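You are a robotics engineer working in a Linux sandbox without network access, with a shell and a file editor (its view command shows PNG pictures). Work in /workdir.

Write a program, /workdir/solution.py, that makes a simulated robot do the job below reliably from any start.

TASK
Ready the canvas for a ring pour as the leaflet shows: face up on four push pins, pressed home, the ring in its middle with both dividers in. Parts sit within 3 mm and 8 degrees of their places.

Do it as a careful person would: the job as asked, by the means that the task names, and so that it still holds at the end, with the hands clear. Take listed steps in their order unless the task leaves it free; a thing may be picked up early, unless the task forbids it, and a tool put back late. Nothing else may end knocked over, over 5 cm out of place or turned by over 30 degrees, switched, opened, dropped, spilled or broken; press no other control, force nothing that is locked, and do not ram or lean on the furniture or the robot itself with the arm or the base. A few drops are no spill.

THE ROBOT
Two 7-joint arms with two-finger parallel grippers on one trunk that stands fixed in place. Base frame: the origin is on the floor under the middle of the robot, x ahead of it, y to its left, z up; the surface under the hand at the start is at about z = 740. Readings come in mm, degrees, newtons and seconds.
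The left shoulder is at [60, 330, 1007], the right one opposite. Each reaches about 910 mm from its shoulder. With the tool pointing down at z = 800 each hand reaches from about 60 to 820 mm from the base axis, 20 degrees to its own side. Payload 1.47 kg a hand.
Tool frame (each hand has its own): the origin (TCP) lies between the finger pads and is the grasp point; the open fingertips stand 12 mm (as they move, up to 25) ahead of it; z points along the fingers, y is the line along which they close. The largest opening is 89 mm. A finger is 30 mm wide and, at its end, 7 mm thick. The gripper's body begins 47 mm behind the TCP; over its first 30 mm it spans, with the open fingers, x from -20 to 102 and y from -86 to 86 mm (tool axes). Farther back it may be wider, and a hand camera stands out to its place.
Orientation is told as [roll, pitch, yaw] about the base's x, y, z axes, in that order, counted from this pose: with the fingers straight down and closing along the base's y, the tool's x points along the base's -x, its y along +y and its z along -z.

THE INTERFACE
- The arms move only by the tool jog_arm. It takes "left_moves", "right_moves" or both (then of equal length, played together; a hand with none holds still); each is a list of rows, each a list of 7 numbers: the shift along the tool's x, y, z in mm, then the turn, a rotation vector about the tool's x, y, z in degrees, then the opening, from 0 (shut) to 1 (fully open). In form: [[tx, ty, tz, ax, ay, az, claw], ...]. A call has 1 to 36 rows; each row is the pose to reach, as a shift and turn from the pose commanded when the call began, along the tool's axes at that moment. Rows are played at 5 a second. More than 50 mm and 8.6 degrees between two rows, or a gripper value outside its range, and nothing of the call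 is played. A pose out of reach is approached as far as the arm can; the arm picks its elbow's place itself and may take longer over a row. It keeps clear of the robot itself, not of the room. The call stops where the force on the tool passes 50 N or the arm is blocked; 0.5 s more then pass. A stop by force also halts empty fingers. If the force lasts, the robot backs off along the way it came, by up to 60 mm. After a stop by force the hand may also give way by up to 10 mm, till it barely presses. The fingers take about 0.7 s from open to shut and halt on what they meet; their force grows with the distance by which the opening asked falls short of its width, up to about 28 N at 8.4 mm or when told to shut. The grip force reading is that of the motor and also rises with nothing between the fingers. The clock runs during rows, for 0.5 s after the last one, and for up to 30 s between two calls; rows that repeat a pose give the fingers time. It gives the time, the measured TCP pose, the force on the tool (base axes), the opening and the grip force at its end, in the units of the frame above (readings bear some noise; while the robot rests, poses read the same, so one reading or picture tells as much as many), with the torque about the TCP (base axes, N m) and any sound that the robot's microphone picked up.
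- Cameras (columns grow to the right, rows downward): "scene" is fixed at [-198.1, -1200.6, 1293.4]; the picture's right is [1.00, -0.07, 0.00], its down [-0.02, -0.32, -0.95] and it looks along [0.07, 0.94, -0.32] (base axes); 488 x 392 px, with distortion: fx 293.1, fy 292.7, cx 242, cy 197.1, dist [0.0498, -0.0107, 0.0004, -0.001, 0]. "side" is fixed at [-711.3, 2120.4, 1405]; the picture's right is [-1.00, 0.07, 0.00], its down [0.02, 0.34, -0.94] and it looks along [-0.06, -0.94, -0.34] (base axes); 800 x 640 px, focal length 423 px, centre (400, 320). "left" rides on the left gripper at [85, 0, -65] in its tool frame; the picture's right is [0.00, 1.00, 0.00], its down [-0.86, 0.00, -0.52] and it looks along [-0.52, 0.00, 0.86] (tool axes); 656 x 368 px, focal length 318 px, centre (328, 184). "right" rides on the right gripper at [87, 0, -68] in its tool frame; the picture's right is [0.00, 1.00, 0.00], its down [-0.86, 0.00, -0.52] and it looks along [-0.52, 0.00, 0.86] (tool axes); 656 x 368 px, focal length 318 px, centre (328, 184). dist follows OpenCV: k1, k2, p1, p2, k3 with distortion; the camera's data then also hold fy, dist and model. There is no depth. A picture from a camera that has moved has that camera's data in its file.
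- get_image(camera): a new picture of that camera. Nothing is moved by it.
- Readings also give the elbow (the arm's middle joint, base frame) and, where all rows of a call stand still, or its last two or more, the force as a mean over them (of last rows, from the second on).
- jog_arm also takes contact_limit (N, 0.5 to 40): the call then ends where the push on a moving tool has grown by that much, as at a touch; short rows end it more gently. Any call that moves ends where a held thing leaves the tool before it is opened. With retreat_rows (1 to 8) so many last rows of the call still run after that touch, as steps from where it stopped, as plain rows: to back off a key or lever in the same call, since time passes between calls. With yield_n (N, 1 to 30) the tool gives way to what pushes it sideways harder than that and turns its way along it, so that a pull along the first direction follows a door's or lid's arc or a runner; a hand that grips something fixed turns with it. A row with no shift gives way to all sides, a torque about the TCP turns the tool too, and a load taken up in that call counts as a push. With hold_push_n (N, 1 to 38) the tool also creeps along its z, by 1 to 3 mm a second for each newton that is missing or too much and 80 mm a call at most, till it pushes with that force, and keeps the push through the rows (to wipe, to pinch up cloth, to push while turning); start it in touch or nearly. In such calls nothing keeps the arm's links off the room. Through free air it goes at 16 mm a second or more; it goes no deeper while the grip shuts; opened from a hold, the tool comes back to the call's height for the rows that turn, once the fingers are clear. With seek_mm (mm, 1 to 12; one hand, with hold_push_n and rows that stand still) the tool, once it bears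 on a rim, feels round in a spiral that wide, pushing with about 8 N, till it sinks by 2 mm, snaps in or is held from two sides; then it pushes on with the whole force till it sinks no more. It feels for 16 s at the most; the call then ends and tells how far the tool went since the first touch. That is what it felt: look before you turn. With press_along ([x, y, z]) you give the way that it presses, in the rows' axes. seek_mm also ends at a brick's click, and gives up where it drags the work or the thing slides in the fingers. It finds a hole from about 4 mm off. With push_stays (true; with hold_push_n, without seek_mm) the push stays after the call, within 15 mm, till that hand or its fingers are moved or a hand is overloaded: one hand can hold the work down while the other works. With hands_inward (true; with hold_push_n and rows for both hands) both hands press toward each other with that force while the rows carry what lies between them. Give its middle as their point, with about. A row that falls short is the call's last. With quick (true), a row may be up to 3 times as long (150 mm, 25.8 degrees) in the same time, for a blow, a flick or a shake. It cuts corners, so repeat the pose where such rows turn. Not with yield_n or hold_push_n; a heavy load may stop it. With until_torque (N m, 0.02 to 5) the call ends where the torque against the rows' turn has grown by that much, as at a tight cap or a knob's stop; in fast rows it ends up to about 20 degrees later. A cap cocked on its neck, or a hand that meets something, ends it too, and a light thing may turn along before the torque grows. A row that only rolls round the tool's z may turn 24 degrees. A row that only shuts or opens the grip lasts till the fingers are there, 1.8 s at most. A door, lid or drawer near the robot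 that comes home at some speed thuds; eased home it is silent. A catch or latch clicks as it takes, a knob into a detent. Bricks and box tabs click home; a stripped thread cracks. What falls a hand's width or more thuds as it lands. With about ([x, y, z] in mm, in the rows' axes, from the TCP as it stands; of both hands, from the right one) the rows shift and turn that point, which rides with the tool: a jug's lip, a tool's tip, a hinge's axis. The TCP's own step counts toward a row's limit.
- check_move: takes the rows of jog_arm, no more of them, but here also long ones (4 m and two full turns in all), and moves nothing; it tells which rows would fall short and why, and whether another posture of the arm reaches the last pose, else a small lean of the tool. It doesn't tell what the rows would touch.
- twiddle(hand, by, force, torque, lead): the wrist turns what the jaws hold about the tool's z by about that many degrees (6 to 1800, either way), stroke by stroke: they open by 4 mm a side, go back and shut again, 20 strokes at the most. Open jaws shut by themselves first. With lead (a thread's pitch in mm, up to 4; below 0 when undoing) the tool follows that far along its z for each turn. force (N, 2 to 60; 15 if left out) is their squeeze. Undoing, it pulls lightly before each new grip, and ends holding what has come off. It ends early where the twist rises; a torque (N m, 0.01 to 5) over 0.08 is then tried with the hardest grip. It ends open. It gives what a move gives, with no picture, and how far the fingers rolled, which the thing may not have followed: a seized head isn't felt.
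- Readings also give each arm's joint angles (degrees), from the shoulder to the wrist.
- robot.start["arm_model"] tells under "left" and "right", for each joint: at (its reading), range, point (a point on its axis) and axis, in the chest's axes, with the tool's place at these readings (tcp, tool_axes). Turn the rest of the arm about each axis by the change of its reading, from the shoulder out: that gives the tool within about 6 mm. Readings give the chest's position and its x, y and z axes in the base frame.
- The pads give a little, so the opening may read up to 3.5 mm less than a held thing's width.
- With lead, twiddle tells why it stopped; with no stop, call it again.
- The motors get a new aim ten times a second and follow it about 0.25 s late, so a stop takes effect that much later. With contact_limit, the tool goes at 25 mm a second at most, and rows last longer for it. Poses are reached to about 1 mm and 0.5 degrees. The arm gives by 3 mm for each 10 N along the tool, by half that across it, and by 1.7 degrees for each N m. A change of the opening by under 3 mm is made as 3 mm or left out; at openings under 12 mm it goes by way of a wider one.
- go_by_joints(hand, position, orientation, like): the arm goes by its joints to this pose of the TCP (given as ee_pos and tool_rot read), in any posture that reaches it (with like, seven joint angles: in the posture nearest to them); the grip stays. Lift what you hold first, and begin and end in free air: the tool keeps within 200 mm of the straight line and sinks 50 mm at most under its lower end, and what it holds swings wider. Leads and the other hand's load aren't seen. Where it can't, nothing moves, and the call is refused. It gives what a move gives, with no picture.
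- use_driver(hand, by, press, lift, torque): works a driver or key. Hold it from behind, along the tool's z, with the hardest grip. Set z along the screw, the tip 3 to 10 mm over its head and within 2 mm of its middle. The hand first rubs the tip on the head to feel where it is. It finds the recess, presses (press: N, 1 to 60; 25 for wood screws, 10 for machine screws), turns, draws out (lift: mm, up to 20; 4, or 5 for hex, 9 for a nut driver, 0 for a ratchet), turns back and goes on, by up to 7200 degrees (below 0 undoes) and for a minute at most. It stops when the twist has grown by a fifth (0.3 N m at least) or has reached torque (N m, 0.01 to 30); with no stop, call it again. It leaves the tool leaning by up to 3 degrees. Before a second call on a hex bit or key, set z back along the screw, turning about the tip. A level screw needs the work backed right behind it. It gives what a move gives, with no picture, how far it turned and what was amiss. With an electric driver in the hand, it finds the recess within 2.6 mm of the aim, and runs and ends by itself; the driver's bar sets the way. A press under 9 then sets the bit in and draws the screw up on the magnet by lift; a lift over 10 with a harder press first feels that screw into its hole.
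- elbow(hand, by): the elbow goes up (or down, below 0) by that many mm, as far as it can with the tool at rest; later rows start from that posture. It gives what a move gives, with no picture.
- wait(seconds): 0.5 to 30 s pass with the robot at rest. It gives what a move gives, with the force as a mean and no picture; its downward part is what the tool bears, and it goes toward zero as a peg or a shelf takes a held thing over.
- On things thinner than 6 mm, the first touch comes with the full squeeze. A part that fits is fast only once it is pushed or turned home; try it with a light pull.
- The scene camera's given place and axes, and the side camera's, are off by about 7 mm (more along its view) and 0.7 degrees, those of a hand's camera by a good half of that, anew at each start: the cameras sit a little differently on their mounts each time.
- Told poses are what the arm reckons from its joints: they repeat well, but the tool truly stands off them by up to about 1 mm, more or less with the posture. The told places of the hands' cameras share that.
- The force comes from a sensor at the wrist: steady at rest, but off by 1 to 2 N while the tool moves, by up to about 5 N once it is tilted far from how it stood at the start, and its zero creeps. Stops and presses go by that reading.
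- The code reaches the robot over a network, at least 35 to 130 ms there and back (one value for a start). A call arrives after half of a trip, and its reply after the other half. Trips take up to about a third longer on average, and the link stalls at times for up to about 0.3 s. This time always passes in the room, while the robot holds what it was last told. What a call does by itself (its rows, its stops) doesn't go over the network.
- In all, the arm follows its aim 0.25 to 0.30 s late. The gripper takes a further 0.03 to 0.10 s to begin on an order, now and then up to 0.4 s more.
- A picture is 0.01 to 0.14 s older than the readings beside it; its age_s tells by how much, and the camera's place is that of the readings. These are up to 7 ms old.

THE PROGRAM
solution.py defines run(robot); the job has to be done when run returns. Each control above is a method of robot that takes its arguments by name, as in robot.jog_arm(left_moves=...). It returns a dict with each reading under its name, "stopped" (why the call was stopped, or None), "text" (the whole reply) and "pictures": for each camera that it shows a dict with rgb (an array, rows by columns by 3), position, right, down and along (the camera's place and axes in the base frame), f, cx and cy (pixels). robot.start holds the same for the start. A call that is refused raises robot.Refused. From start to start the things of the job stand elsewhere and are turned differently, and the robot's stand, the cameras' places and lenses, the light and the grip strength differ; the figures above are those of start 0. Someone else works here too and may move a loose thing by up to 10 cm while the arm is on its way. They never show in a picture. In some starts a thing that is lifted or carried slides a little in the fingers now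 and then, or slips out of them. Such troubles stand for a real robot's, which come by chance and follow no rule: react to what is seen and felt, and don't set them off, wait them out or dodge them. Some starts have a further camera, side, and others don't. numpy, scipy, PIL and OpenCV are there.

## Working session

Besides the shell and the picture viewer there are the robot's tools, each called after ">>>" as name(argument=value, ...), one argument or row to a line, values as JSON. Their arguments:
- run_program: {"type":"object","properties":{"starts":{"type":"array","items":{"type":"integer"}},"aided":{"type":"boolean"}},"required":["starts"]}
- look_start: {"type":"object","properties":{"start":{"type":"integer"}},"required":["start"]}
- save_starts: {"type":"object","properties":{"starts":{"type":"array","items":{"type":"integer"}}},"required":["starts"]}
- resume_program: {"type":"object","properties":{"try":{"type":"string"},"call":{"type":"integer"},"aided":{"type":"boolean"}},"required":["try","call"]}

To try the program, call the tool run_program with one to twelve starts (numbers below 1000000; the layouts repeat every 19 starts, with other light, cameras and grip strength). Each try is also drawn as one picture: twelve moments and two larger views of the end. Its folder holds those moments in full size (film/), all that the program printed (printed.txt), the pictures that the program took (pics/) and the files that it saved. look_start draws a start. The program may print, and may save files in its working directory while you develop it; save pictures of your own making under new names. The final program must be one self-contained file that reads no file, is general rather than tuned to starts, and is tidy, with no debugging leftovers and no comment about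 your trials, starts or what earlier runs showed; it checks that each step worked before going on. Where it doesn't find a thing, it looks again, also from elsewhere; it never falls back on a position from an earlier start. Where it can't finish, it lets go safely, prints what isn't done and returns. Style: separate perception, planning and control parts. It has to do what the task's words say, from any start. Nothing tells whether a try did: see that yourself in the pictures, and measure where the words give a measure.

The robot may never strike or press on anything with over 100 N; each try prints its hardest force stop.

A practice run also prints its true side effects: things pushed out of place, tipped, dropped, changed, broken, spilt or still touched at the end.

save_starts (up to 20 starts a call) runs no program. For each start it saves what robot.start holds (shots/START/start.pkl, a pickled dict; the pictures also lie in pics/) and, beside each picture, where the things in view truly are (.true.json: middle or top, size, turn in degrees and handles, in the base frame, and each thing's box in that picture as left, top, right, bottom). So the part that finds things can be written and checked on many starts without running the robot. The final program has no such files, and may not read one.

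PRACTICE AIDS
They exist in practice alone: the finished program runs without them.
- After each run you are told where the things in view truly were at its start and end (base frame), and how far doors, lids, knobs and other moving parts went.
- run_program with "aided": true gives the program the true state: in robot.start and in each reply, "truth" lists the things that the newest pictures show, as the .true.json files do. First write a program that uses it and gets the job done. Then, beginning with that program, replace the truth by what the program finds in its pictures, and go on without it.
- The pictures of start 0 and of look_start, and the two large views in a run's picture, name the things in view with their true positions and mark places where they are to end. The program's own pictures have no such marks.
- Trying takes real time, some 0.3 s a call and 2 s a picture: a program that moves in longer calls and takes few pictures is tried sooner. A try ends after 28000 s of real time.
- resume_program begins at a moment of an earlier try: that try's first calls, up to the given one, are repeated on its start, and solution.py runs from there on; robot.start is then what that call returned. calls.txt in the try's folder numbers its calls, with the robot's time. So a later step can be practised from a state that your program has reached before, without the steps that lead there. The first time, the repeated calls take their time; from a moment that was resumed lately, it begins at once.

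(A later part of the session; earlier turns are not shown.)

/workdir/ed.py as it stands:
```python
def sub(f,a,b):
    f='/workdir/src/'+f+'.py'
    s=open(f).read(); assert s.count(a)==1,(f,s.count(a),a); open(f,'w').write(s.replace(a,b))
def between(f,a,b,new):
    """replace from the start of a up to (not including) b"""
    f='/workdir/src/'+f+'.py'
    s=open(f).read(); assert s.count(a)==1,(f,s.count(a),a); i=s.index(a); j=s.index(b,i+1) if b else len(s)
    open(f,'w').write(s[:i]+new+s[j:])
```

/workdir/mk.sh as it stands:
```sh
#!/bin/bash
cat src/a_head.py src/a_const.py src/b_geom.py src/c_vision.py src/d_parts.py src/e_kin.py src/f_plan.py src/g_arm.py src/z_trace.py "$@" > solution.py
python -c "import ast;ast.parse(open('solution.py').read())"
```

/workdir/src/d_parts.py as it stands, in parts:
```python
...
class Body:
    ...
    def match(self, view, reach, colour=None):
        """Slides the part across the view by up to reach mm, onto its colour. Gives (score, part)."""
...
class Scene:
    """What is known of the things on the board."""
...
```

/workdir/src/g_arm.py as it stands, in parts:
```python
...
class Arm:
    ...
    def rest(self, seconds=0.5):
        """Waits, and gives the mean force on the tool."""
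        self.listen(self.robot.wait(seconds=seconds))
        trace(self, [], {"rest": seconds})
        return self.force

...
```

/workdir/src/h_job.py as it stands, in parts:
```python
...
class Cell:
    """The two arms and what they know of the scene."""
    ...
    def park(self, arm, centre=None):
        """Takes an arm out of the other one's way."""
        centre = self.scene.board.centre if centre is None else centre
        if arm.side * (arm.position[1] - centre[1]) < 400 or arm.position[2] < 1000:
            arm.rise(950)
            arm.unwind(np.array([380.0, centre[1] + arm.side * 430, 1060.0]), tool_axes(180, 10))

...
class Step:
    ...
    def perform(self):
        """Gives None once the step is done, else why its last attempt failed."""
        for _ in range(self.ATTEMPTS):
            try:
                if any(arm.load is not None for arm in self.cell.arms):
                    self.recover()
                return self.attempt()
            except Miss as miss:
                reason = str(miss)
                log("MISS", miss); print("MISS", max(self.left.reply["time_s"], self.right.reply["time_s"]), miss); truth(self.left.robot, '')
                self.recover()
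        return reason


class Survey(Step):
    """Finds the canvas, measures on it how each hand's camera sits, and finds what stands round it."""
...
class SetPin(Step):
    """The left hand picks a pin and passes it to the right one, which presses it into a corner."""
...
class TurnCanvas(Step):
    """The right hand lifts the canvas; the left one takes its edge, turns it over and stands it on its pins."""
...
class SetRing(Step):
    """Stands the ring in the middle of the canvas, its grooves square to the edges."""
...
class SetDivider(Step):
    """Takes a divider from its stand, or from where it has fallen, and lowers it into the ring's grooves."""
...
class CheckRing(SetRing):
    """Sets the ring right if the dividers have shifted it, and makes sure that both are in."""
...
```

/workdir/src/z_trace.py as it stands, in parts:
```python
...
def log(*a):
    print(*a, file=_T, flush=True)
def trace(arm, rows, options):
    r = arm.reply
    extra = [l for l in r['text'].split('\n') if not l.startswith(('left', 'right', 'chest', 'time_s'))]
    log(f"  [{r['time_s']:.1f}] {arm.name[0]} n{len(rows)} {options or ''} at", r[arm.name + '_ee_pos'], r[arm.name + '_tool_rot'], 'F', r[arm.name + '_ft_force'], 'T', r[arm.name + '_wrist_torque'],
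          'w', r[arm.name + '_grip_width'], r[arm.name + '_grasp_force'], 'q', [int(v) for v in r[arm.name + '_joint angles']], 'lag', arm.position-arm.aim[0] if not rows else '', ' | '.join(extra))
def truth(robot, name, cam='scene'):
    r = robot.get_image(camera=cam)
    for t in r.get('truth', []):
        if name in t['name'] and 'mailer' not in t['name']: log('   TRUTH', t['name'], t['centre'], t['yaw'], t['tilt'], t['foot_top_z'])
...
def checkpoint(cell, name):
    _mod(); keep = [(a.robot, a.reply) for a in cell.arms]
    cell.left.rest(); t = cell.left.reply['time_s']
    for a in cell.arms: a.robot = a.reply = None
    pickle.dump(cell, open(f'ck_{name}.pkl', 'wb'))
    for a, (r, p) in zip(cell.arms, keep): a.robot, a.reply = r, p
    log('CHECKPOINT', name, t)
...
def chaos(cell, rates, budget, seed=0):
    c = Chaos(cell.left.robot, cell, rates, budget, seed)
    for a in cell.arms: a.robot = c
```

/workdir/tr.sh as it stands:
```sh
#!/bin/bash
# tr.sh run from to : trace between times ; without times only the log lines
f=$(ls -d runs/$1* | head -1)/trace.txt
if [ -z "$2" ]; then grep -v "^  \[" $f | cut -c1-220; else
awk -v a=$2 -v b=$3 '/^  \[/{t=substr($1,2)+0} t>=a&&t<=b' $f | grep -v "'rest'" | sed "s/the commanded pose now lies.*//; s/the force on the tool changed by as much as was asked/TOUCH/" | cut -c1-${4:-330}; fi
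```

>>> resume_program(
  try="014_start8",
  call=605,
  aided=true,
)

```text
start 8: the program ran to its end; ended at 1209 s after 157 calls; force stops 0; side effects: none; picture: runs/016_start8/film.png
truly, at the start (base frame, mm): primed canvas middle [414.0, -71.0, 755.0], turned -90.0 degrees; pouring ring middle [303.0, -319.0, 769.0], turned 34.0 degrees; pink divider middle [454.0, -261.0, 776.0], turned 0.0 degrees; teal divider middle [454.0, -331.0, 776.0], turned 0.0 degrees; push pin middle [450.0, 275.0, 755.0], turned 11.0 degrees; push pin middle [261.0, 25.0, 755.0], turned -88.0 degrees; push pin middle [273.0, 203.0, 755.0], turned 98.0 degrees; push pin middle [345.0, 270.0, 755.0], turned 85.0 degrees; canvas work board middle [392.0, -71.0, 751.0], turned -90.0 degrees; leaflet middle [719.0, -52.0, 873.0], turned -92.0 degrees
truly, at the end (base frame, mm): primed canvas middle [413.0, -79.0, 778.0], turned -91.0 degrees; pouring ring middle [412.0, -79.0, 810.0], turned 0.0 degrees; pink divider middle [412.0, -78.0, 818.0], turned -90.0 degrees; teal divider middle [413.0, -78.0, 818.0], turned 0.0 degrees; push pin middle [325.0, -164.0, 762.0], turned 167.0 degrees; push pin middle [498.0, -166.0, 762.0], turned 80.0 degrees; teal mailer left inner wall middle [385.0, -731.0, 741.0], turned to 0.0 degrees (shut 90.0, open 0.0); teal mailer left wall top middle [385.0, -765.0, 741.0], turned to 0.0 degrees (shut 90.0, open 0.0); teal mailer left outer wall middle [385.0, -800.0, 741.0], turned to -0.0 degrees (shut 90.0, open 0.0)
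truly, parts that move: teal mailer left inner wall turns from 90 (shut) to 0 (open) degrees: 0 at the start, 0 to 0 on the way, 0 at the end; teal mailer left wall top turns from 90 (shut) to 0 (open) degrees: 0 at the start, 0 to 0 on the way, 0 at the end; teal mailer left outer wall turns from 90 (shut) to 0 (open) degrees: -0 at the start, -0 to -0 on the way, -0 at the end
```

```bash
cd /workdir && ./tr.sh 016 992 1070 210 | sed 's/ T \[[^]]*\]//; s/ q \[[^]]*\]//; s/lag  //' | grep -v "  stray"
```

```text
  [994.7] r n27  at [421.4, -129.7, 925.5] [-1.8, 3.0, -121.6] F [-0.1, -0.1, 0.2] w 88.7 0.0 
  [997.3] r n10  at [421.6, -123.4, 925.3] [0.3, 5.1, -90.0] F [-0.3, -0.2, 0.5] w 88.7 0.1 
slot 2.732873 0.038151503
stray 60.0 [ 419.7  -141.51  787.73] [ 0.01 -0.02  1.  ] [0.   1.   0.02] 0.8137527219128128
  [1000.1] r n2  at [420.9, -123.9, 950.6] [0.3, 5.1, -90.1] F [0.0, -0.3, 0.3] w 88.7 0.0 
  [1004.5] r n19  at [382.1, -500.7, 1060.2] [0.0, 10.0, -179.8] F [0.0, -0.1, 0.4] w 88.7 0.1 
  [1009.0] l n19  at [418.7, -135.7, 950.6] [-0.1, 0.9, -90.3] F [-0.3, 0.1, 0.3] w 59.8 0.1 
  [1010.4] l n4  at [419.1, -135.4, 842.8] [-0.2, 0.9, -90.4] F [-0.1, -0.2, 0.4] w 59.8 0.0 
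  [1011.2] l n1  at [419.9, -135.2, 833.9] [-0.2, 1.0, -90.4] F [-0.2, 0.4, 0.4] w 59.8 0.0 
  [1012.0] l n1  at [419.1, -134.9, 824.5] [-0.3, 1.1, -89.9] F [-0.2, -0.1, 0.5] w 59.8 0.0 
  [1013.5] l n4 {'contact_limit': 4.0} at [419.2, -134.8, 812.6] [-0.4, 1.2, -89.9] F [-0.3, -0.1, 0.4] w 59.8 0.0 
  [1015.7] l n8 {'contact_limit': 2.0} at [419.2, -135.2, 807.7] [-0.3, 1.1, -89.9] F [-0.2, 0.1, 0.6] w 59.8 0.0 stopped in row 7 (left hand): TOUCH;
  [1016.5] l n1  at [419.0, -135.2, 808.6] [-0.3, 1.1, -89.9] F [-0.1, 0.0, 0.3] w 59.8 0.0 
  [1018.1] l n4  at [418.6, -134.9, 809.8] [-0.4, 1.2, -89.9] F [-0.3, 0.0, 0.4] w 50.7 27.9 
  [1019.5] l n4  at [419.1, -135.1, 819.2] [-0.4, 1.2, -89.9] F [-0.3, -0.1, 0.0] w 50.7 27.9 
carry 1 840.05 43.84564519871515
  [1021.2] l n5  at [418.6, -135.0, 863.5] [-0.4, 1.2, -89.9] F [-0.3, 0.1, 0.2] w 50.7 27.9 
  [1023.6] l n9  at [412.1, -23.3, 862.5] [0.0, -0.1, -90.0] F [-0.3, -0.2, 0.3] w 50.7 27.7 
  [1024.4] l n1  at [411.9, -23.2, 867.8] [-0.1, 0.0, -89.9] F [-0.3, 0.0, -0.1] w 50.7 28.4 
  [1026.8] l n9  at [412.0, -2.3, 867.8] [0.3, -45.1, -90.1] F [0.6, -0.3, -0.2] w 50.7 27.8 
  [1030.7] r n16  at [412.0, -77.2, 950.4] [-44.6, 0.3, 180.0] F [0.1, 0.1, 0.5] w 22.4 0.1 
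  [1031.7] r n2  at [412.5, -77.9, 913.1] [-44.7, 0.3, 179.9] F [-0.2, 0.0, 0.2] w 22.4 0.0 
held left [-37.     0.25  22.06] [ 1.   -0.    0.02] change [0.89 0.43 0.02] [-0.2  -0.78 -0.57] 0.55
  [1035.6] r n1  at [413.3, -68.7, 907.6] [-44.2, 0.0, -179.6] F [0.1, -0.3, 0.4] w 22.4 0.1 
  [1036.4] r n1  at [414.0, -64.4, 902.0] [-44.0, 0.5, -179.6] F [0.0, -0.2, 0.2] w 22.4 0.0 
  [1038.4] r n7 {'contact_limit': 4.0} at [414.2, -51.4, 889.1] [-44.0, 0.5, -179.6] F [0.0, -0.2, 0.3] w 22.4 0.1 
  [1040.0] r n4  at [414.2, -51.4, 889.0] [-43.9, 0.5, -179.6] F [0.0, -0.4, 0.3] w 2.4 24.9 
  [1041.7] l n4  at [412.1, -2.2, 867.9] [0.2, -45.0, -90.1] F [0.8, -0.3, -0.4] w 66.3 0.1 
  [1043.3] l n5  at [411.9, 32.9, 903.0] [0.3, -45.0, -90.1] F [0.6, -0.2, -0.5] w 66.3 0.1 
  [1044.9] r n5  at [414.6, -51.7, 931.3] [-44.0, 0.5, -179.6] F [0.1, 0.0, 0.2] w 2.4 24.2 
  [1047.3] r n9  at [413.5, -77.7, 931.3] [0.3, 0.1, 179.6] F [-0.3, -0.2, 0.2] w 2.4 24.3 
  [1048.6] l n3  at [411.3, 33.2, 949.6] [0.3, -44.9, -90.1] F [0.6, -0.2, -0.4] w 66.3 0.0 
  [1049.6] l n2  at [412.8, 32.8, 950.0] [0.5, -38.1, -90.1] F [0.4, 0.0, 0.1] w 88.4 0.0 
  [1050.4] l n1  at [411.8, 32.9, 946.0] [0.4, -38.1, -90.1] F [0.4, 0.0, 0.2] w 88.4 0.2 
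held right [-0.41 -0.43 12.87] [ 0. -0.  1.] change [ 0.01 -0.48 -0.2 ] [-0.05  0.02 -0.21] 0.9
ring [412.48 -78.3  832.25] 0.72 -1.5
  [1057.4] r n19  at [412.4, -78.1, 931.1] [0.3, 0.0, 88.6] F [-0.1, 0.1, 0.2] w 2.4 24.7 
  [1058.4] r n2  at [412.6, -77.9, 916.3] [-0.2, 0.2, 88.2] F [0.0, -0.2, 0.2] w 2.4 24.6 
  [1059.2] r n1  at [412.6, -78.0, 911.9] [0.2, -0.1, 88.1] F [0.2, 0.1, 0.2] w 2.4 24.9 
  [1060.1] r n1  at [412.7, -78.3, 910.1] [0.2, -0.1, 88.6] F [-0.1, 0.0, 0.3] w 2.4 25.3 
off [ 0.31  0.31 11.43] [0.08 0.15 0.31]
  [1060.9] r n1 {'contact_limit': 3.0} at [413.1, -76.9, 909.0] [0.2, -0.1, 88.6] F [0.0, -0.1, 0.3] w 2.4 24.6 
  [1062.3] r n4 {'contact_limit': 3.0} at [412.3, -78.5, 897.7] [0.2, 0.0, 88.6] F [-0.2, 0.1, 0.3] w 2.4 25.0 
  [1063.9] r n5 {'contact_limit': 3.0} at [413.3, -77.8, 885.6] [0.2, -0.1, 88.6] F [0.0, 0.0, 0.5] w 2.4 24.5 
  [1065.5] r n5 {'contact_limit': 3.0} at [412.3, -77.6, 873.7] [0.2, -0.1, 88.6] F [0.0, 0.1, 0.5] w 2.4 24.7 
  [1067.5] r n6 {'contact_limit': 3.0} at [413.4, -78.0, 861.6] [0.2, -0.1, 88.6] F [-0.2, -0.1, 0.5] w 2.4 25.1 stopped in row 6 (right hand): TOUCH; 
  [1068.8] r n2 {'contact_limit': 4.0} at [413.6, -77.9, 861.6] [0.2, -0.1, 88.6] F [-0.2, -0.2, 0.8] w 2.4 24.5 stopped in row 2 (right hand): TOUCH; 
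short 0.07160575768205035
```

```bash
cd /workdir && cat > x1.py <<'E'
def run(robot):
    cell=Cell(robot)
    #CHAOS
    steps=[Survey(cell)]+[SetPin(cell,c) for c in Scene.CORNERS]+[TurnCanvas(cell),SetRing(cell),SetDivider(cell,"pink"),SetDivider(cell,"teal"),CheckRing(cell)]
    for k,step in enumerate(steps):
        if k: checkpoint(cell,k)
        why=step.perform()
        if why: print('not done',step.what,why); log('NOT DONE',step.what,why); break
    else: checkpoint(cell,len(steps))
    for a in cell.arms: cell.park(a)
    log('END');truth(robot,'')
E
cat > mkc.sh <<'E'
#!/bin/bash
# mkc.sh "rates dict" budget seed
sed "s/#CHAOS/chaos(cell,$1,$2,${3:-0})/" x1.py > xc.py; ./mk.sh src/h_job.py xc.py
E
chmod +x mkc.sh
python - <<'E'
from ed import *
sub('h_job','''; print("MISS", max(self.left.reply["time_s"], self.right.reply["time_s"]), miss); truth(self.left.robot, '')''','''; self.left.rest(1.0); truth(self.left.robot, '')''')
E
cat > sm.py <<'E'
import sys,glob,re,numpy as np
def tr(l):
    m=re.match(r'\s+TRUTH (.*?) \[(.*?)\] (\S+) (\S+) \[(.*?)\]',l);return m[1],np.array(eval(m[2])),float(m[3]),float(m[4])
KEY={'Pin':'push pin','Body':'primed canvas','Ring':'pouring ring','pink':'pink divider','teal':'teal divider'}
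for d in sorted(glob.glob(f'/workdir/runs/{sys.argv[1]}*'),key=lambda d:int(d.split('start')[-1])):
    L=open(d+'/trace.txt').read().split('\n');out=[];t=0;kind=None;home=None
    for i,l in enumerate(L):
        if l.startswith('  ['): t=float(l[3:l.index(']')])
        if l.startswith('CHAOS'): kind=l.split()[1]
        if l.startswith('MISS'):
            s=f"{t:.0f} "
            if kind:
                s+='*'+kind
                if kind!='Pin':
                    T={a[0]:a for a in [tr(x) for x in L[i+1:i+16] if 'TRUTH' in x][::-1]};c=T.get('primed canvas');k=T.get(KEY[kind])
                    if k and c: s+=f" {(k[1]-(c[1]*[1,1,0] if kind!='Body' else 0)).astype(int).tolist()} y{k[2]:.0f} t{k[3]:.0f}".replace(', ',',')
            else: s+=l[5:].replace('the ','').replace('what ','')
            out.append(s);kind=None
        if l.startswith('NOT DONE'): out.append(l)
    res='no end'
    if 'END' in L:
        T={a[0]:a for a in map(tr,[x for x in L[L.index('END'):] if 'TRUTH' in x])}
        try:
            c,r,p,q=(T[KEY[k]] for k in ('Body','Ring','pink','teal'))
            w=lambda a:(a+45)%90-45
            res=f"ring {np.linalg.norm((r[1]-c[1])[:2]):.1f} {w(r[2]-c[2]):.0f} z {c[1][2]:.0f} {r[1][2]:.0f} {p[1][2]:.0f} {q[1][2]:.0f} tilt {c[3]:.0f} {r[3]:.0f} yaw {(p[2]-c[2])%180:.0f} {(q[2]-c[2])%180:.0f}"
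        except KeyError as e: res='missing '+str(e)
    print(d.split('/')[-1],f'{t:.0f}s',res,'\n    '+' | '.join(out) if out else '')
E
./mkc.sh "dict(Pin=1\/150,Body=1\/70,Ring=1\/25,pink=1\/40,teal=1\/40)" 2
```

```text
(no output)
```

>>> run_program(
  starts=[19,20,21,22,23,24,25,26],
  aided=true,
)

```text
start 19: the program ran to its end; ended at 1566 s after 939 calls; force stops 0; side effects: none; picture: runs/017_start19/film.png
truly, at the start (base frame, mm): primed canvas middle [422.0, -10.0, 755.0], turned -90.0 degrees; pouring ring middle [287.0, -213.0, 769.0], turned 61.0 degrees; pink divider middle [463.0, -200.0, 776.0], turned 0.0 degrees; teal divider middle [463.0, -270.0, 776.0], turned 0.0 degrees; push pin middle [330.0, 211.0, 755.0], turned -171.0 degrees; push pin middle [494.0, 264.0, 755.0], turned 45.0 degrees; push pin middle [483.0, 211.0, 755.0], turned -32.0 degrees; push pin middle [390.0, 345.0, 755.0], turned 27.0 degrees; leaflet middle [697.0, 4.0, 873.0], turned -96.0 degrees; canvas work board middle [400.0, -10.0, 751.0], turned -90.0 degrees
truly, at the end (base frame, mm): primed canvas middle [417.0, -15.0, 778.0], turned -89.0 degrees; pouring ring middle [418.0, -15.0, 810.0], turned 88.0 degrees; pink divider middle [418.0, -15.0, 818.0], turned -92.0 degrees; teal divider middle [418.0, -16.0, 818.0], turned -2.0 degrees; push pin middle [332.0, -102.0, 762.0], turned 9.0 degrees; push pin middle [504.0, -100.0, 762.0], turned 146.0 degrees; teal mailer left inner wall middle [385.0, -681.0, 741.0], turned to 0.0 degrees (shut 90.0, open 0.0); teal mailer left wall top middle [385.0, -715.0, 741.0], turned to 0.0 degrees (shut 90.0, open 0.0); teal mailer left outer wall middle [385.0, -750.0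, 741.0], turned to -0.0 degrees (shut 90.0, open 0.0)
truly, parts that move: teal mailer left inner wall turns from 90 (shut) to 0 (open) degrees: 0 at the start, 0 to 0 on the way, 0 at the end; teal mailer left wall top turns from 90 (shut) to 0 (open) degrees: 0 at the start, 0 to 0 on the way, 0 at the end; teal mailer left outer wall turns from 90 (shut) to 0 (open) degrees: -0 at the start, -0 to -0 on the way, -0 at the end

start 20: the program ran to its end; ended at 1951 s after 1101 calls; force stops 0; side effects: none; picture: runs/017_start20/film.png
truly, at the start (base frame, mm): primed canvas middle [472.0, 90.0, 755.0], turned -90.0 degrees; pouring ring middle [340.0, -152.0, 769.0], turned -13.0 degrees; pink divider middle [513.0, -100.0, 776.0], turned 0.0 degrees; teal divider middle [513.0, -170.0, 776.0], turned 0.0 degrees; push pin middle [284.0, 155.0, 754.0], turned 170.0 degrees; push pin middle [319.0, 230.0, 755.0], turned 107.0 degrees; push pin middle [471.0, -40.0, 755.0], turned 115.0 degrees; push pin middle [382.0, 414.0, 755.0], turned -150.0 degrees; canvas work board middle [450.0, 90.0, 751.0], turned -90.0 degrees; leaflet middle [766.0, 52.0, 873.0], turned -100.0 degrees
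truly, at the end (base frame, mm): primed canvas middle [472.0, 93.0, 777.0], turned -101.0 degrees; pouring ring middle [472.0, 92.0, 809.0], turned -10.0 degrees; pink divider middle [472.0, 92.0, 817.0], turned 80.0 degrees; teal divider middle [472.0, 92.0, 817.0], turned -10.0 degrees; push pin middle [540.0, -8.0, 762.0], turned -37.0 degrees; push pin middle [574.0, 161.0, 762.0], turned 66.0 degrees; push pin middle [371.0, 25.0, 762.0], turned 90.0 degrees; push pin middle [405.0, 194.0, 762.0], turned 67.0 degrees; teal mailer left inner wall middle [435.0, -581.0, 741.0], turned to 0.0 degrees (shut 90.0, open 0.0); teal mailer left wall top middle [435.0, -615.0, 741.0], turned to 0.0 degrees (shut 90.0, open 0.0); teal mailer left outer wall middle [435.0, -650.0, 741.0], turned to -0.0 degrees (shut 90.0, open 0.0)
truly, parts that move: teal mailer left inner wall turns from 90 (shut) to 0 (open) degrees: 0 at the start, 0 to 0 on the way, 0 at the end; teal mailer left wall top turns from 90 (shut) to 0 (open) degrees: 0 at the start, 0 to 0 on the way, 0 at the end; teal mailer left outer wall turns from 90 (shut) to 0 (open) degrees: -0 at the start, -0 to -0 on the way, -0 at the end

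start 21: the program ran to its end; ended at 1182 s after 718 calls; force stops 0; side effects: none; picture: runs/017_start21/film.png
truly, at the start (base frame, mm): primed canvas middle [472.0, 40.0, 755.0], turned -90.0 degrees; pouring ring middle [364.0, -225.0, 769.0], turned 98.0 degrees; pink divider middle [513.0, -150.0, 776.0], turned 0.0 degrees; teal divider middle [513.0, -220.0, 776.0], turned 0.0 degrees; push pin middle [535.0, 197.0, 755.0], turned 20.0 degrees; push pin middle [433.0, 385.0, 755.0], turned 95.0 degrees; push pin middle [294.0, 116.0, 755.0], turned 167.0 degrees; push pin middle [340.0, 59.0, 755.0], turned -112.0 degrees; canvas work board middle [450.0, 40.0, 751.0], turned -90.0 degrees; leaflet middle [757.0, 36.0, 873.0], turned -81.0 degrees
truly, at the end (base frame, mm): primed canvas middle [465.0, 27.0, 777.0], turned -91.0 degrees; pouring ring middle [465.0, 27.0, 809.0], turned 90.0 degrees; pink divider middle [465.0, 27.0, 818.0], turned -90.0 degrees; teal divider middle [465.0, 27.0, 818.0], turned -1.0 degrees; push pin middle [379.0, 115.0, 762.0], turned 78.0 degrees; push pin middle [378.0, -58.0, 762.0], turned 170.0 degrees; push pin middle [552.0, 113.0, 762.0], turned 105.0 degrees; push pin middle [550.0, -60.0, 762.0], turned 80.0 degrees; teal mailer left inner wall middle [435.0, -631.0, 741.0], turned to 0.0 degrees (shut 90.0, open 0.0); teal mailer left wall top middle [435.0, -665.0, 741.0], turned to 0.0 degrees (shut 90.0, open 0.0); teal mailer left outer wall middle [435.0, -700.0, 741.0], turned to -0.0 degrees (shut 90.0, open 0.0)
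truly, parts that move: teal mailer left inner wall turns from 90 (shut) to 0 (open) degrees: 0 at the start, 0 to 0 on the way, 0 at the end; teal mailer left wall top turns from 90 (shut) to 0 (open) degrees: 0 at the start, 0 to 0 on the way, 0 at the end; teal mailer left outer wall turns from 90 (shut) to 0 (open) degrees: -0 at the start, -0 to -0 on the way, -0 at the end

start 22: the program ran to its end; ended at 1457 s after 926 calls; force stops 0; side effects: none; picture: runs/017_start22/film.png
truly, at the start (base frame, mm): primed canvas middle [465.0, -21.0, 755.0], turned -89.0 degrees; pouring ring middle [459.0, -337.0, 769.0], turned -6.0 degrees; pink divider middle [507.0, -211.0, 776.0], turned 1.0 degrees; teal divider middle [508.0, -281.0, 776.0], turned 1.0 degrees; push pin middle [351.0, 307.0, 755.0], turned 118.0 degrees; push pin middle [388.0, 200.0, 755.0], turned -148.0 degrees; push pin middle [453.0, 331.0, 755.0], turned 37.0 degrees; push pin middle [445.0, 286.0, 755.0], turned 62.0 degrees; canvas work board middle [443.0, -21.0, 751.0], turned -89.0 degrees; leaflet middle [733.0, 117.0, 873.0], turned -90.0 degrees
truly, at the end (base frame, mm): primed canvas middle [458.0, -29.0, 778.0], turned -90.0 degrees; pouring ring middle [458.0, -29.0, 810.0], turned 0.0 degrees; pink divider middle [458.0, -29.0, 818.0], turned 90.0 degrees; teal divider middle [458.0, -29.0, 818.0], turned 0.0 degrees; push pin middle [373.0, -116.0, 762.0], turned 34.0 degrees; teal mailer left inner wall middle [435.0, -631.0, 741.0], turned to 0.0 degrees (shut 90.0, open 0.0); teal mailer left wall top middle [435.0, -665.0, 741.0], turned to 0.0 degrees (shut 90.0, open 0.0); teal mailer left outer wall middle [435.0, -700.0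, 741.0], turned to -0.0 degrees (shut 90.0, open 0.0); teal mailer left front ear middle [349.0, -710.0, 741.0], turned to -0.0 degrees (shut 90.0, open 0.0); teal mailer left back ear middle [522.0, -710.0, 741.0], turned to 0.0 degrees (shut 90.0, open 0.0)
truly, parts that move: teal mailer left inner wall turns from 90 (shut) to 0 (open) degrees: 0 at the start, 0 to 0 on the way, 0 at the end; teal mailer left wall top turns from 90 (shut) to 0 (open) degrees: 0 at the start, 0 to 0 on the way, 0 at the end; teal mailer left outer wall turns from 90 (shut) to 0 (open) degrees: -0 at the start, -0 to -0 on the way, -0 at the end; teal mailer left front ear turns from 90 (shut) to 0 (open) degrees: -0 at the start, -0 to -0 on the way, -0 at the end; teal mailer left back ear turns from 90 (shut) to 0 (open) degrees: 0 at the start, 0 to 0 on the way, 0 at the end; teal mailer left lid wing turns from 90 (shut) to 0 (open) degrees: 0 at the start, 0 to 0 on the way, 0 at the end

start 23: the program ran to its end; ended at 1397 s after 906 calls; force stops 0; side effects: none; picture: runs/017_start23/film.png
truly, at the start (base frame, mm): primed canvas middle [465.0, 82.0, 755.0], turned -91.0 degrees; pouring ring middle [324.0, -160.0, 769.0], turned -170.0 degrees; pink divider middle [504.0, -109.0, 776.0], turned -1.0 degrees; teal divider middle [503.0, -179.0, 776.0], turned -1.0 degrees; push pin middle [496.0, 407.0, 755.0], turned -154.0 degrees; canvas work board middle [443.0, 82.0, 751.0], turned -91.0 degrees; leaflet middle [763.0, 104.0, 873.0], turned -93.0 degrees
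truly, at the end (base frame, mm): primed canvas middle [457.0, 75.0, 777.0], turned -91.0 degrees; pouring ring middle [457.0, 74.0, 809.0], turned 178.0 degrees; pink divider middle [456.0, 75.0, 818.0], turned 88.0 degrees; teal divider middle [456.0, 75.0, 818.0], turned -2.0 degrees; push pin middle [370.0, -10.0, 762.0], turned 99.0 degrees; teal mailer left inner wall middle [435.0, -581.0, 741.0], turned to 0.0 degrees (shut 90.0, open 0.0); teal mailer left wall top middle [435.0, -615.0, 741.0], turned to 0.0 degrees (shut 90.0, open 0.0); teal mailer left outer wall middle [435.0, -650.0, 741.0], turned to -0.0 degrees (shut 90.0, open 0.0); teal mailer left front ear middle [348.0, -660.0, 741.0], turned to -0.0 degrees (shut 90.0, open 0.0)
truly, parts that move: teal mailer left inner wall turns from 90 (shut) to 0 (open) degrees: 0 at the start, 0 to 0 on the way, 0 at the end; teal mailer left wall top turns from 90 (shut) to 0 (open) degrees: 0 at the start, 0 to 0 on the way, 0 at the end; teal mailer left outer wall turns from 90 (shut) to 0 (open) degrees: -0 at the start, -0 to -0 on the way, -0 at the end; teal mailer left front ear turns from 90 (shut) to 0 (open) degrees: -0 at the start, -0 to -0 on the way, -0 at the end

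start 24: the program ran to its end; ended at 2559 s after 1542 calls; force stops 1, the hardest at 50 N; side effects: none; picture: runs/017_start24/film.png
truly, at the start (base frame, mm): primed canvas middle [472.0, -60.0, 755.0], turned -90.0 degrees; pouring ring middle [433.0, -279.0, 769.0], turned -152.0 degrees; pink divider middle [513.0, -250.0, 776.0], turned 0.0 degrees; teal divider middle [513.0, -320.0, 776.0], turned 0.0 degrees; push pin middle [603.0, 62.0, 755.0], turned -30.0 degrees; push pin middle [468.0, 98.0, 755.0], turned 83.0 degrees; push pin middle [586.0, 163.0, 755.0], turned 173.0 degrees; leaflet middle [758.0, -10.0, 873.0], turned -84.0 degrees; canvas work board middle [450.0, -60.0, 751.0], turned -90.0 degrees
truly, at the end (base frame, mm): primed canvas middle [461.0, -74.0, 777.0], turned 97.0 degrees; pouring ring middle [461.0, -73.0, 809.0], turned -174.0 degrees; pink divider middle [461.0, -74.0, 817.0], turned -84.0 degrees; teal divider middle [376.0, -75.0, 787.0], turned -131.0 degrees; push pin middle [386.0, -170.0, 762.0], turned -94.0 degrees; push pin middle [364.0, 1.0, 762.0], turned -141.0 degrees; teal mailer left inner wall middle [435.0, -731.0, 741.0], turned to 0.0 degrees (shut 90.0, open 0.0); teal mailer left wall top middle [435.0, -765.0, 741.0], turned to 0.0 degrees (shut 90.0, open 0.0); teal mailer left outer wall middle [435.0, -800.0, 741.0], turned to -0.0 degrees (shut 90.0, open 0.0)
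truly, parts that move: teal mailer left inner wall turns from 90 (shut) to 0 (open) degrees: 0 at the start, 0 to 0 on the way, 0 at the end; teal mailer left wall top turns from 90 (shut) to 0 (open) degrees: 0 at the start, 0 to 0 on the way, 0 at the end; teal mailer left outer wall turns from 90 (shut) to 0 (open) degrees: -0 at the start, -0 to -0 on the way, -0 at the end
not done putting the teal divider in the fingers missed the teal divider's edges

start 25: the program ran to its end; ended at 871 s after 558 calls; force stops 0; side effects: none; picture: runs/017_start25/film.png
truly, at the start (base frame, mm): primed canvas middle [516.0, -128.0, 755.0], turned -89.0 degrees; pouring ring middle [558.0, -478.0, 769.0], turned -179.0 degrees; pink divider middle [559.0, -317.0, 776.0], turned 1.0 degrees; teal divider middle [560.0, -387.0, 776.0], turned 1.0 degrees; push pin middle [589.0, 187.0, 755.0], turned 90.0 degrees; push pin middle [502.0, 190.0, 755.0], turned 115.0 degrees; push pin middle [367.0, 22.0, 755.0], turned -139.0 degrees; push pin middle [380.0, 87.0, 755.0], turned -127.0 degrees; canvas work board middle [494.0, -128.0, 751.0], turned -89.0 degrees
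truly, at the end (base frame, mm): primed canvas middle [516.0, -130.0, 755.0], turned -89.0 degrees; pouring ring middle [558.0, -478.0, 769.0], turned -179.0 degrees; pink divider middle [559.0, -317.0, 776.0], turned 1.0 degrees; teal divider middle [560.0, -387.0, 776.0], turned 1.0 degrees; push pin middle [601.0, -42.0, 770.0], turned 99.0 degrees; push pin middle [429.0, -45.0, 771.0], turned 99.0 degrees; push pin middle [502.0, -167.0, 759.0], turned 130.0 degrees; push pin middle [604.0, -215.0, 770.0], turned 102.0 degrees; teal mailer left inner wall middle [485.0, -781.0, 741.0], turned to 0.0 degrees (shut 90.0, open 0.0); teal mailer left wall top middle [485.0, -815.0, 741.0], turned to 0.0 degrees (shut 90.0, open 0.0); teal mailer left front ear middle [399.0, -860.0, 741.0], turned to -0.0 degrees (shut 90.0, open 0.0); teal mailer left outer wall middle [485.0, -850.0, 741.0], turned to -0.0 degrees (shut 90.0, open 0.0)
truly, parts that move: teal mailer left front ear turns from 90 (shut) to 0 (open) degrees: -0 at the start, -0 to -0 on the way, -0 at the end; teal mailer left inner wall turns from 90 (shut) to 0 (open) degrees: 0 at the start, 0 to 0 on the way, 0 at the end; teal mailer left outer wall turns from 90 (shut) to 0 (open) degrees: -0 at the start, -0 to -0 on the way, -0 at the end; teal mailer left wall top turns from 90 (shut) to 0 (open) degrees: 0 at the start, 0 to 0 on the way, 0 at the end
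not done the pin at the near right corner what the left hand held has slipped out

start 26: the program ran to its end; ended at 1225 s after 784 calls; force stops 0; side effects: none; picture: runs/017_start26/film.png
truly, at the start (base frame, mm): primed canvas middle [470.0, 2.0, 755.0], turned -90.0 degrees; pouring ring middle [345.0, -175.0, 769.0], turned 160.0 degrees; pink divider middle [510.0, -188.0, 776.0], turned 0.0 degrees; teal divider middle [510.0, -258.0, 776.0], turned 0.0 degrees; push pin middle [573.0, 167.0, 755.0], turned -126.0 degrees; push pin middle [540.0, 174.0, 755.0], turned -86.0 degrees; canvas work board middle [448.0, 2.0, 751.0], turned -90.0 degrees; leaflet middle [760.0, -21.0, 873.0], turned -96.0 degrees
truly, at the end (base frame, mm): primed canvas middle [465.0, -3.0, 779.0], turned -90.0 degrees; pouring ring middle [466.0, -3.0, 811.0], turned -179.0 degrees; pink divider middle [497.0, -139.0, 741.0], turned -2.0 degrees; teal divider middle [511.0, -257.0, 779.0], turned 0.0 degrees; push pin middle [379.0, -89.0, 764.0], turned 101.0 degrees; push pin middle [551.0, -90.0, 764.0], turned 77.0 degrees; teal mailer left inner wall middle [435.0, -681.0, 741.0], turned to 0.0 degrees (shut 90.0, open 0.0); teal mailer left wall top middle [435.0, -715.0, 741.0], turned to 0.0 degrees (shut 90.0, open 0.0)
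truly, parts that move: teal mailer left inner wall turns from 90 (shut) to 0 (open) degrees: 0 at the start, 0 to 0 on the way, 0 at the end; teal mailer left wall top turns from 90 (shut) to 0 (open) degrees: 0 at the start, 0 to 0 on the way, 0 at the end
not done putting the pink divider in the pink divider wasn't found
```

```bash
cd /workdir; python sm.py 017
```

```text
017_start19 1566s ring 1.0 -3 z 778 810 818 818 tilt 180 0 yaw 177 87 
    136 a pin has been moved | 287 *Pin | 473 *Pin | 791 *Body [420,-8,755] y-90 t0 | 845 *Body [419,45,755] y-90 t0 | 1011 *Ring [-127,-193,769] y59 t0 | 1158 *pink [38,-131,747] y1 t90 | 1214 fingers missed pink divider's edges | 1222 in recovery left hand was stopped on its way | 1284 *pink [51,-50,788] y-7 t90
017_start20 1951s ring 1.0 1 z 777 809 817 817 tilt 180 0 yaw 1 91 
    197 *Pin | 348 a pin has been moved | 641 *Pin | 797 *Body [456,74,813] y-105 t156 | 920 canvas doesn't lie flat in its place | 1037 canvas doesn't lie flat in its place | 1153 canvas doesn't lie flat in its place | 1173 right hand didn't reach its aim | 1280 canvas doesn't lie flat in its place | 1395 canvas doesn't lie flat in its place | 1569 *pink [40,-175,792] y0 t0 | 1634 *pink [39,-137,747] y-6 t90 | 1843 *teal [6,-65,816] y-9 t0
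017_start21 1182s ring 0.0 1 z 777 809 818 818 tilt 180 0 yaw 1 90 
    139 left hand held has slipped out | 298 *Pin | 708 *Body [468,99,755] y-90 t0 | 767 *Body [469,44,755] y-90 t0 | 901 *Ring [-101,-253,769] y95 t0
017_start22 1457s ring 0.0 0 z 778 810 818 818 tilt 180 0 yaw 0 90 
    140 a pin has been moved | 299 *Pin | 509 *Pin | 828 *Body [450,52,847] y-79 t78 | 1041 right hand held has slipped out | 1098 *pink [24,-151,758] y2 t111 | 1256 *teal [51,-252,776] y1 t0 | 1311 *teal [50,-239,792] y1 t0
017_start23 1396s ring 1.0 -1 z 777 809 818 818 tilt 180 0 yaw 179 89 
    283 *Pin | 514 *Pin | 651 *Body [455,87,802] y-90 t28 | 687 *Body [453,94,755] y-90 t0 | 816 right hand held has slipped out | 855 ring has been moved | 906 *Ring [-143,-207,769] y-178 t0 | 960 *Ring [-105,-152,769] y178 t0 | 1057 *pink [46,-215,763] y-1 t90 | 1142 *pink [12,154,747] y-3 t90
017_start24 2559s ring 1.0 -1 z 777 809 817 787 tilt 180 0 yaw 179 132 
    138 *Pin | 184 *Pin | 699 *Body [431,-12,846] y121 t103 | 777 canvas doesn't lie flat in its place | 850 canvas doesn't lie flat in its place | 922 canvas doesn't lie flat in its place | 995 canvas doesn't lie flat in its place | 1069 canvas doesn't lie flat in its place | 1140 canvas doesn't lie flat in its place | 1208 *Ring [-26,-168,769] y-152 t0 | 1326 *pink [0,1,816] y-59 t5 | 1478 *pink [-4,0,817] y2 t0 | 1732 *teal [6,-59,787] y-1 t90 | 1788 *teal [6,-59,787] y0 t90 | 1861 left hand held has slipped out | 1924 fingers missed teal divider's edges | 1931 in recovery left hand was stopped on its way | 2059 fingers missed teal divider's edges | 2128 fingers missed teal divider's edges | 2135 in recovery left hand was stopped on its way | 2223 left hand held has slipped out | 2289 fingers missed teal divider's edges | 2296 in recovery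 left hand was stopped on its way | 2348 fingers missed teal divider's edges | 2356 in recovery left hand was stopped on its way | 2408 fingers missed teal divider's edges | 2474 fingers missed teal divider's edges | 2540 fingers missed teal divider's edges | 2548 in recovery left hand was stopped on its way | NOT DONE putting the teal divider in the fingers missed the teal divider's edges
017_start25 870s ring 350.5 0 z 755 769 776 776 tilt 0 0 yaw 90 90 
    462 *Pin | 510 a finger came down on something | 549 a finger came down on something | 589 a finger came down on something | 628 a finger came down on something | 666 a pin has been moved | 709 a finger came down on something | 748 a finger came down on something | 852 *Pin | NOT DONE the pin at the near right corner what the left hand held has slipped out
017_start26 1225s ring 1.0 1 z 779 811 741 779 tilt 180 0 yaw 88 90 
    364 *Pin | 738 *Ring [-101,-145,769] y162 t0 | 840 *pink [46,-184,776] y0 t0 | 894 right hand held has slipped out | 953 *pink [27,-132,747] y0 t90 | 1009 fingers missed pink divider's edges | 1042 pink divider wasn't found | 1066 pink divider wasn't found | 1091 pink divider wasn't found | 1115 pink divider wasn't found | 1139 pink divider wasn't found | 1163 pink divider wasn't found | 1187 pink divider wasn't found | 1212 pink divider wasn't found | NOT DONE putting the pink divider in the pink divider wasn't found
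```

```bash
cd /workdir && cat > t.sh <<'E'
#!/bin/bash
./tr.sh $1 $2 $3 ${4:-230} | sed 's/ T \[[^]]*\]//; s/ q \[[^]]*\]//; s/lag  //; s/contact_limit/cl/; s/stopped in row/row/' | grep -v "  stray\|TRUTH push\|TRUTH leaflet\|TRUTH c.* work"
E
chmod +x t.sh; ./t.sh 017_start26 985 1020; ./t.sh 017_start19 1200 1223
```

```text
  [986.7] r n10  at [491.4, -119.9, 885.2] [0.0, 4.9, -89.8] F [0.7, 0.5, 0.7] w 88.9 0.2 
slot 0.0 1.3748238
stray 60.0 [ 491.97 -137.03  747.81] [-0.03 -0.01  1.  ] [-0.01 -1.   -0.01] 0.7817623793503705
  [990.0] r n4  at [491.7, -119.7, 950.7] [0.0, 4.9, -89.9] F [0.6, 0.2, 0.7] w 88.9 0.1 
  [994.5] r n19  at [381.2, -428.5, 1060.9] [-0.2, 10.0, -179.7] F [0.5, 0.8, 0.8] w 88.9 0.0 
  [999.3] l n21  at [489.7, -145.9, 950.7] [-1.5, -0.8, 89.6] F [0.3, -0.1, 0.3] w 60.1 0.0 
  [1001.2] l n6  at [489.9, -146.2, 802.4] [-1.5, -0.9, 89.6] F [0.4, -0.1, 0.1] w 60.1 0.0 
  [1002.2] l n1  at [489.9, -145.4, 793.7] [-1.7, -0.4, 89.2] F [0.7, 0.2, 0.2] w 60.1 0.1 
  [1003.0] l n1  at [491.5, -146.1, 785.2] [-1.3, -1.1, 89.9] F [0.4, -0.1, 0.1] w 60.1 0.0 
  [1004.7] l n5 {'cl': 4.0} at [490.8, -145.8, 773.3] [-1.3, -1.1, 89.9] F [0.5, 0.1, 0.0] w 60.1 0.0 
  [1006.5] l n8 {'cl': 2.0} at [490.6, -145.0, 768.1] [-1.3, -1.1, 89.9] F [0.6, -0.4, 0.7] w 60.1 0.1 row 6 (left hand): TOUCH; 
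  [1007.3] l n1  at [490.5, -145.1, 769.5] [-1.3, -1.1, 89.9] F [0.5, -0.3, 0.2] w 60.1 0.1 
  [1009.0] l n4  at [489.2, -146.8, 772.9] [-1.2, -0.6, 89.6] F [-3.3, 0.7, 7.0] w 0.0 22.0 
MISS the fingers missed the pink divider's edges
   TRUTH primed canvas [465.0, -3.0, 779.0] -90.0 180 [770.0, 788.0]
   TRUTH pouring ring [466.0, -3.0, 811.0] -179.0 0 [788.0, 834.0]
   TRUTH pink divider [497.0, -139.0, 741.0] -2.0 90 [740.0, 742.0]
   TRUTH teal divider [511.0, -257.0, 779.0] 0.0 0 [749.0, 809.0]
   TRUTH mounting panel [715.0, -10.0, 444.0] -90.0 0 [436.0, 453.0]
   TRUTH tile work board [748.0, -10.0, 433.0] -90.0 0 [430.0, 436.0]
  [1014.1] l n6  at [489.7, -146.5, 773.1] [-1.2, -0.7, 89.6] F [0.2, -0.6, 1.2] w 0.0 22.6 
  [1015.6] l n4  at [489.7, -146.5, 773.1] [-1.3, -0.7, 89.6] F [0.2, 0.0, 0.5] w 0.0 22.4 
  [1017.0] l n4  at [488.5, -148.1, 818.1] [-1.3, -0.7, 89.6] F [0.4, -0.4, 0.0] w 0.0 23.1 
  [1018.9] r n6  at [382.2, -428.8, 1060.8] [-0.1, 10.0, -179.2] F [0.4, 0.5, 0.9] w 88.9 0.1 
  [1204.1] l n21  at [454.6, -147.6, 950.9] [-1.4, 0.3, 91.0] F [0.5, -0.2, 0.0] w 60.0 0.0 
  [1205.9] l n6  at [454.4, -147.8, 803.4] [-1.4, 0.3, 91.0] F [0.4, -0.3, 0.3] w 60.0 0.0 
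  [1206.7] l n1  at [455.4, -148.5, 794.8] [-0.9, 0.3, 90.9] F [0.4, -0.4, 0.0] w 60.0 0.1 
  [1207.7] l n1  at [454.4, -146.4, 784.6] [-1.3, 0.3, 91.4] F [0.1, -0.3, 0.0] w 60.0 0.0 
  [1209.1] l n4 {'cl': 4.0} at [454.2, -148.6, 773.6] [-1.4, 0.3, 91.4] F [0.4, -0.1, 0.2] w 60.0 0.1 
  [1211.4] l n8 {'cl': 2.0} at [454.4, -148.4, 767.9] [-1.3, 0.2, 91.4] F [0.6, 0.0, 0.7] w 60.0 0.0 row 8 (left hand): TOUCH; 
  [1212.3] l n1  at [454.6, -148.3, 768.9] [-1.3, 0.3, 91.4] F [0.7, 0.1, -0.1] w 60.0 0.1 
  [1214.5] l n4  at [454.5, -149.6, 772.6] [-1.3, 0.4, 91.1] F [-0.9, -0.3, 5.8] w 0.0 21.2 
MISS the fingers missed the pink divider's edges
   TRUTH primed canvas [417.0, -15.0, 778.0] -89.0 180 [768.0, 787.0]
   TRUTH pouring ring [417.0, -16.0, 810.0] 90.0 0 [787.0, 833.0]
   TRUTH pink divider [478.0, -148.0, 747.0] 2.0 90 [746.0, 748.0]
   TRUTH teal divider [463.0, -270.0, 776.0] 0.0 0 [746.0, 806.0]
   TRUTH tile work board [698.0, -10.0, 433.0] -90.0 0 [430.0, 436.0]
  [1219.7] l n6  at [455.0, -149.3, 772.9] [-1.3, 0.3, 91.1] F [0.4, -0.5, 1.1] w 0.0 20.9 
  [1221.1] l n4  at [455.0, -149.4, 772.9] [-1.3, 0.3, 91.1] F [0.5, 0.0, 0.5] w 0.0 20.9 
  [1222.1] l n4  at [454.1, -148.8, 795.5] [-1.2, 0.3, 91.1] F [0.5, -0.1, -0.1] w 0.0 21.6 row 3 (left hand): the held thing left the tool; the commanded pose
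MISS in recovery the left hand was stopped on its way
```

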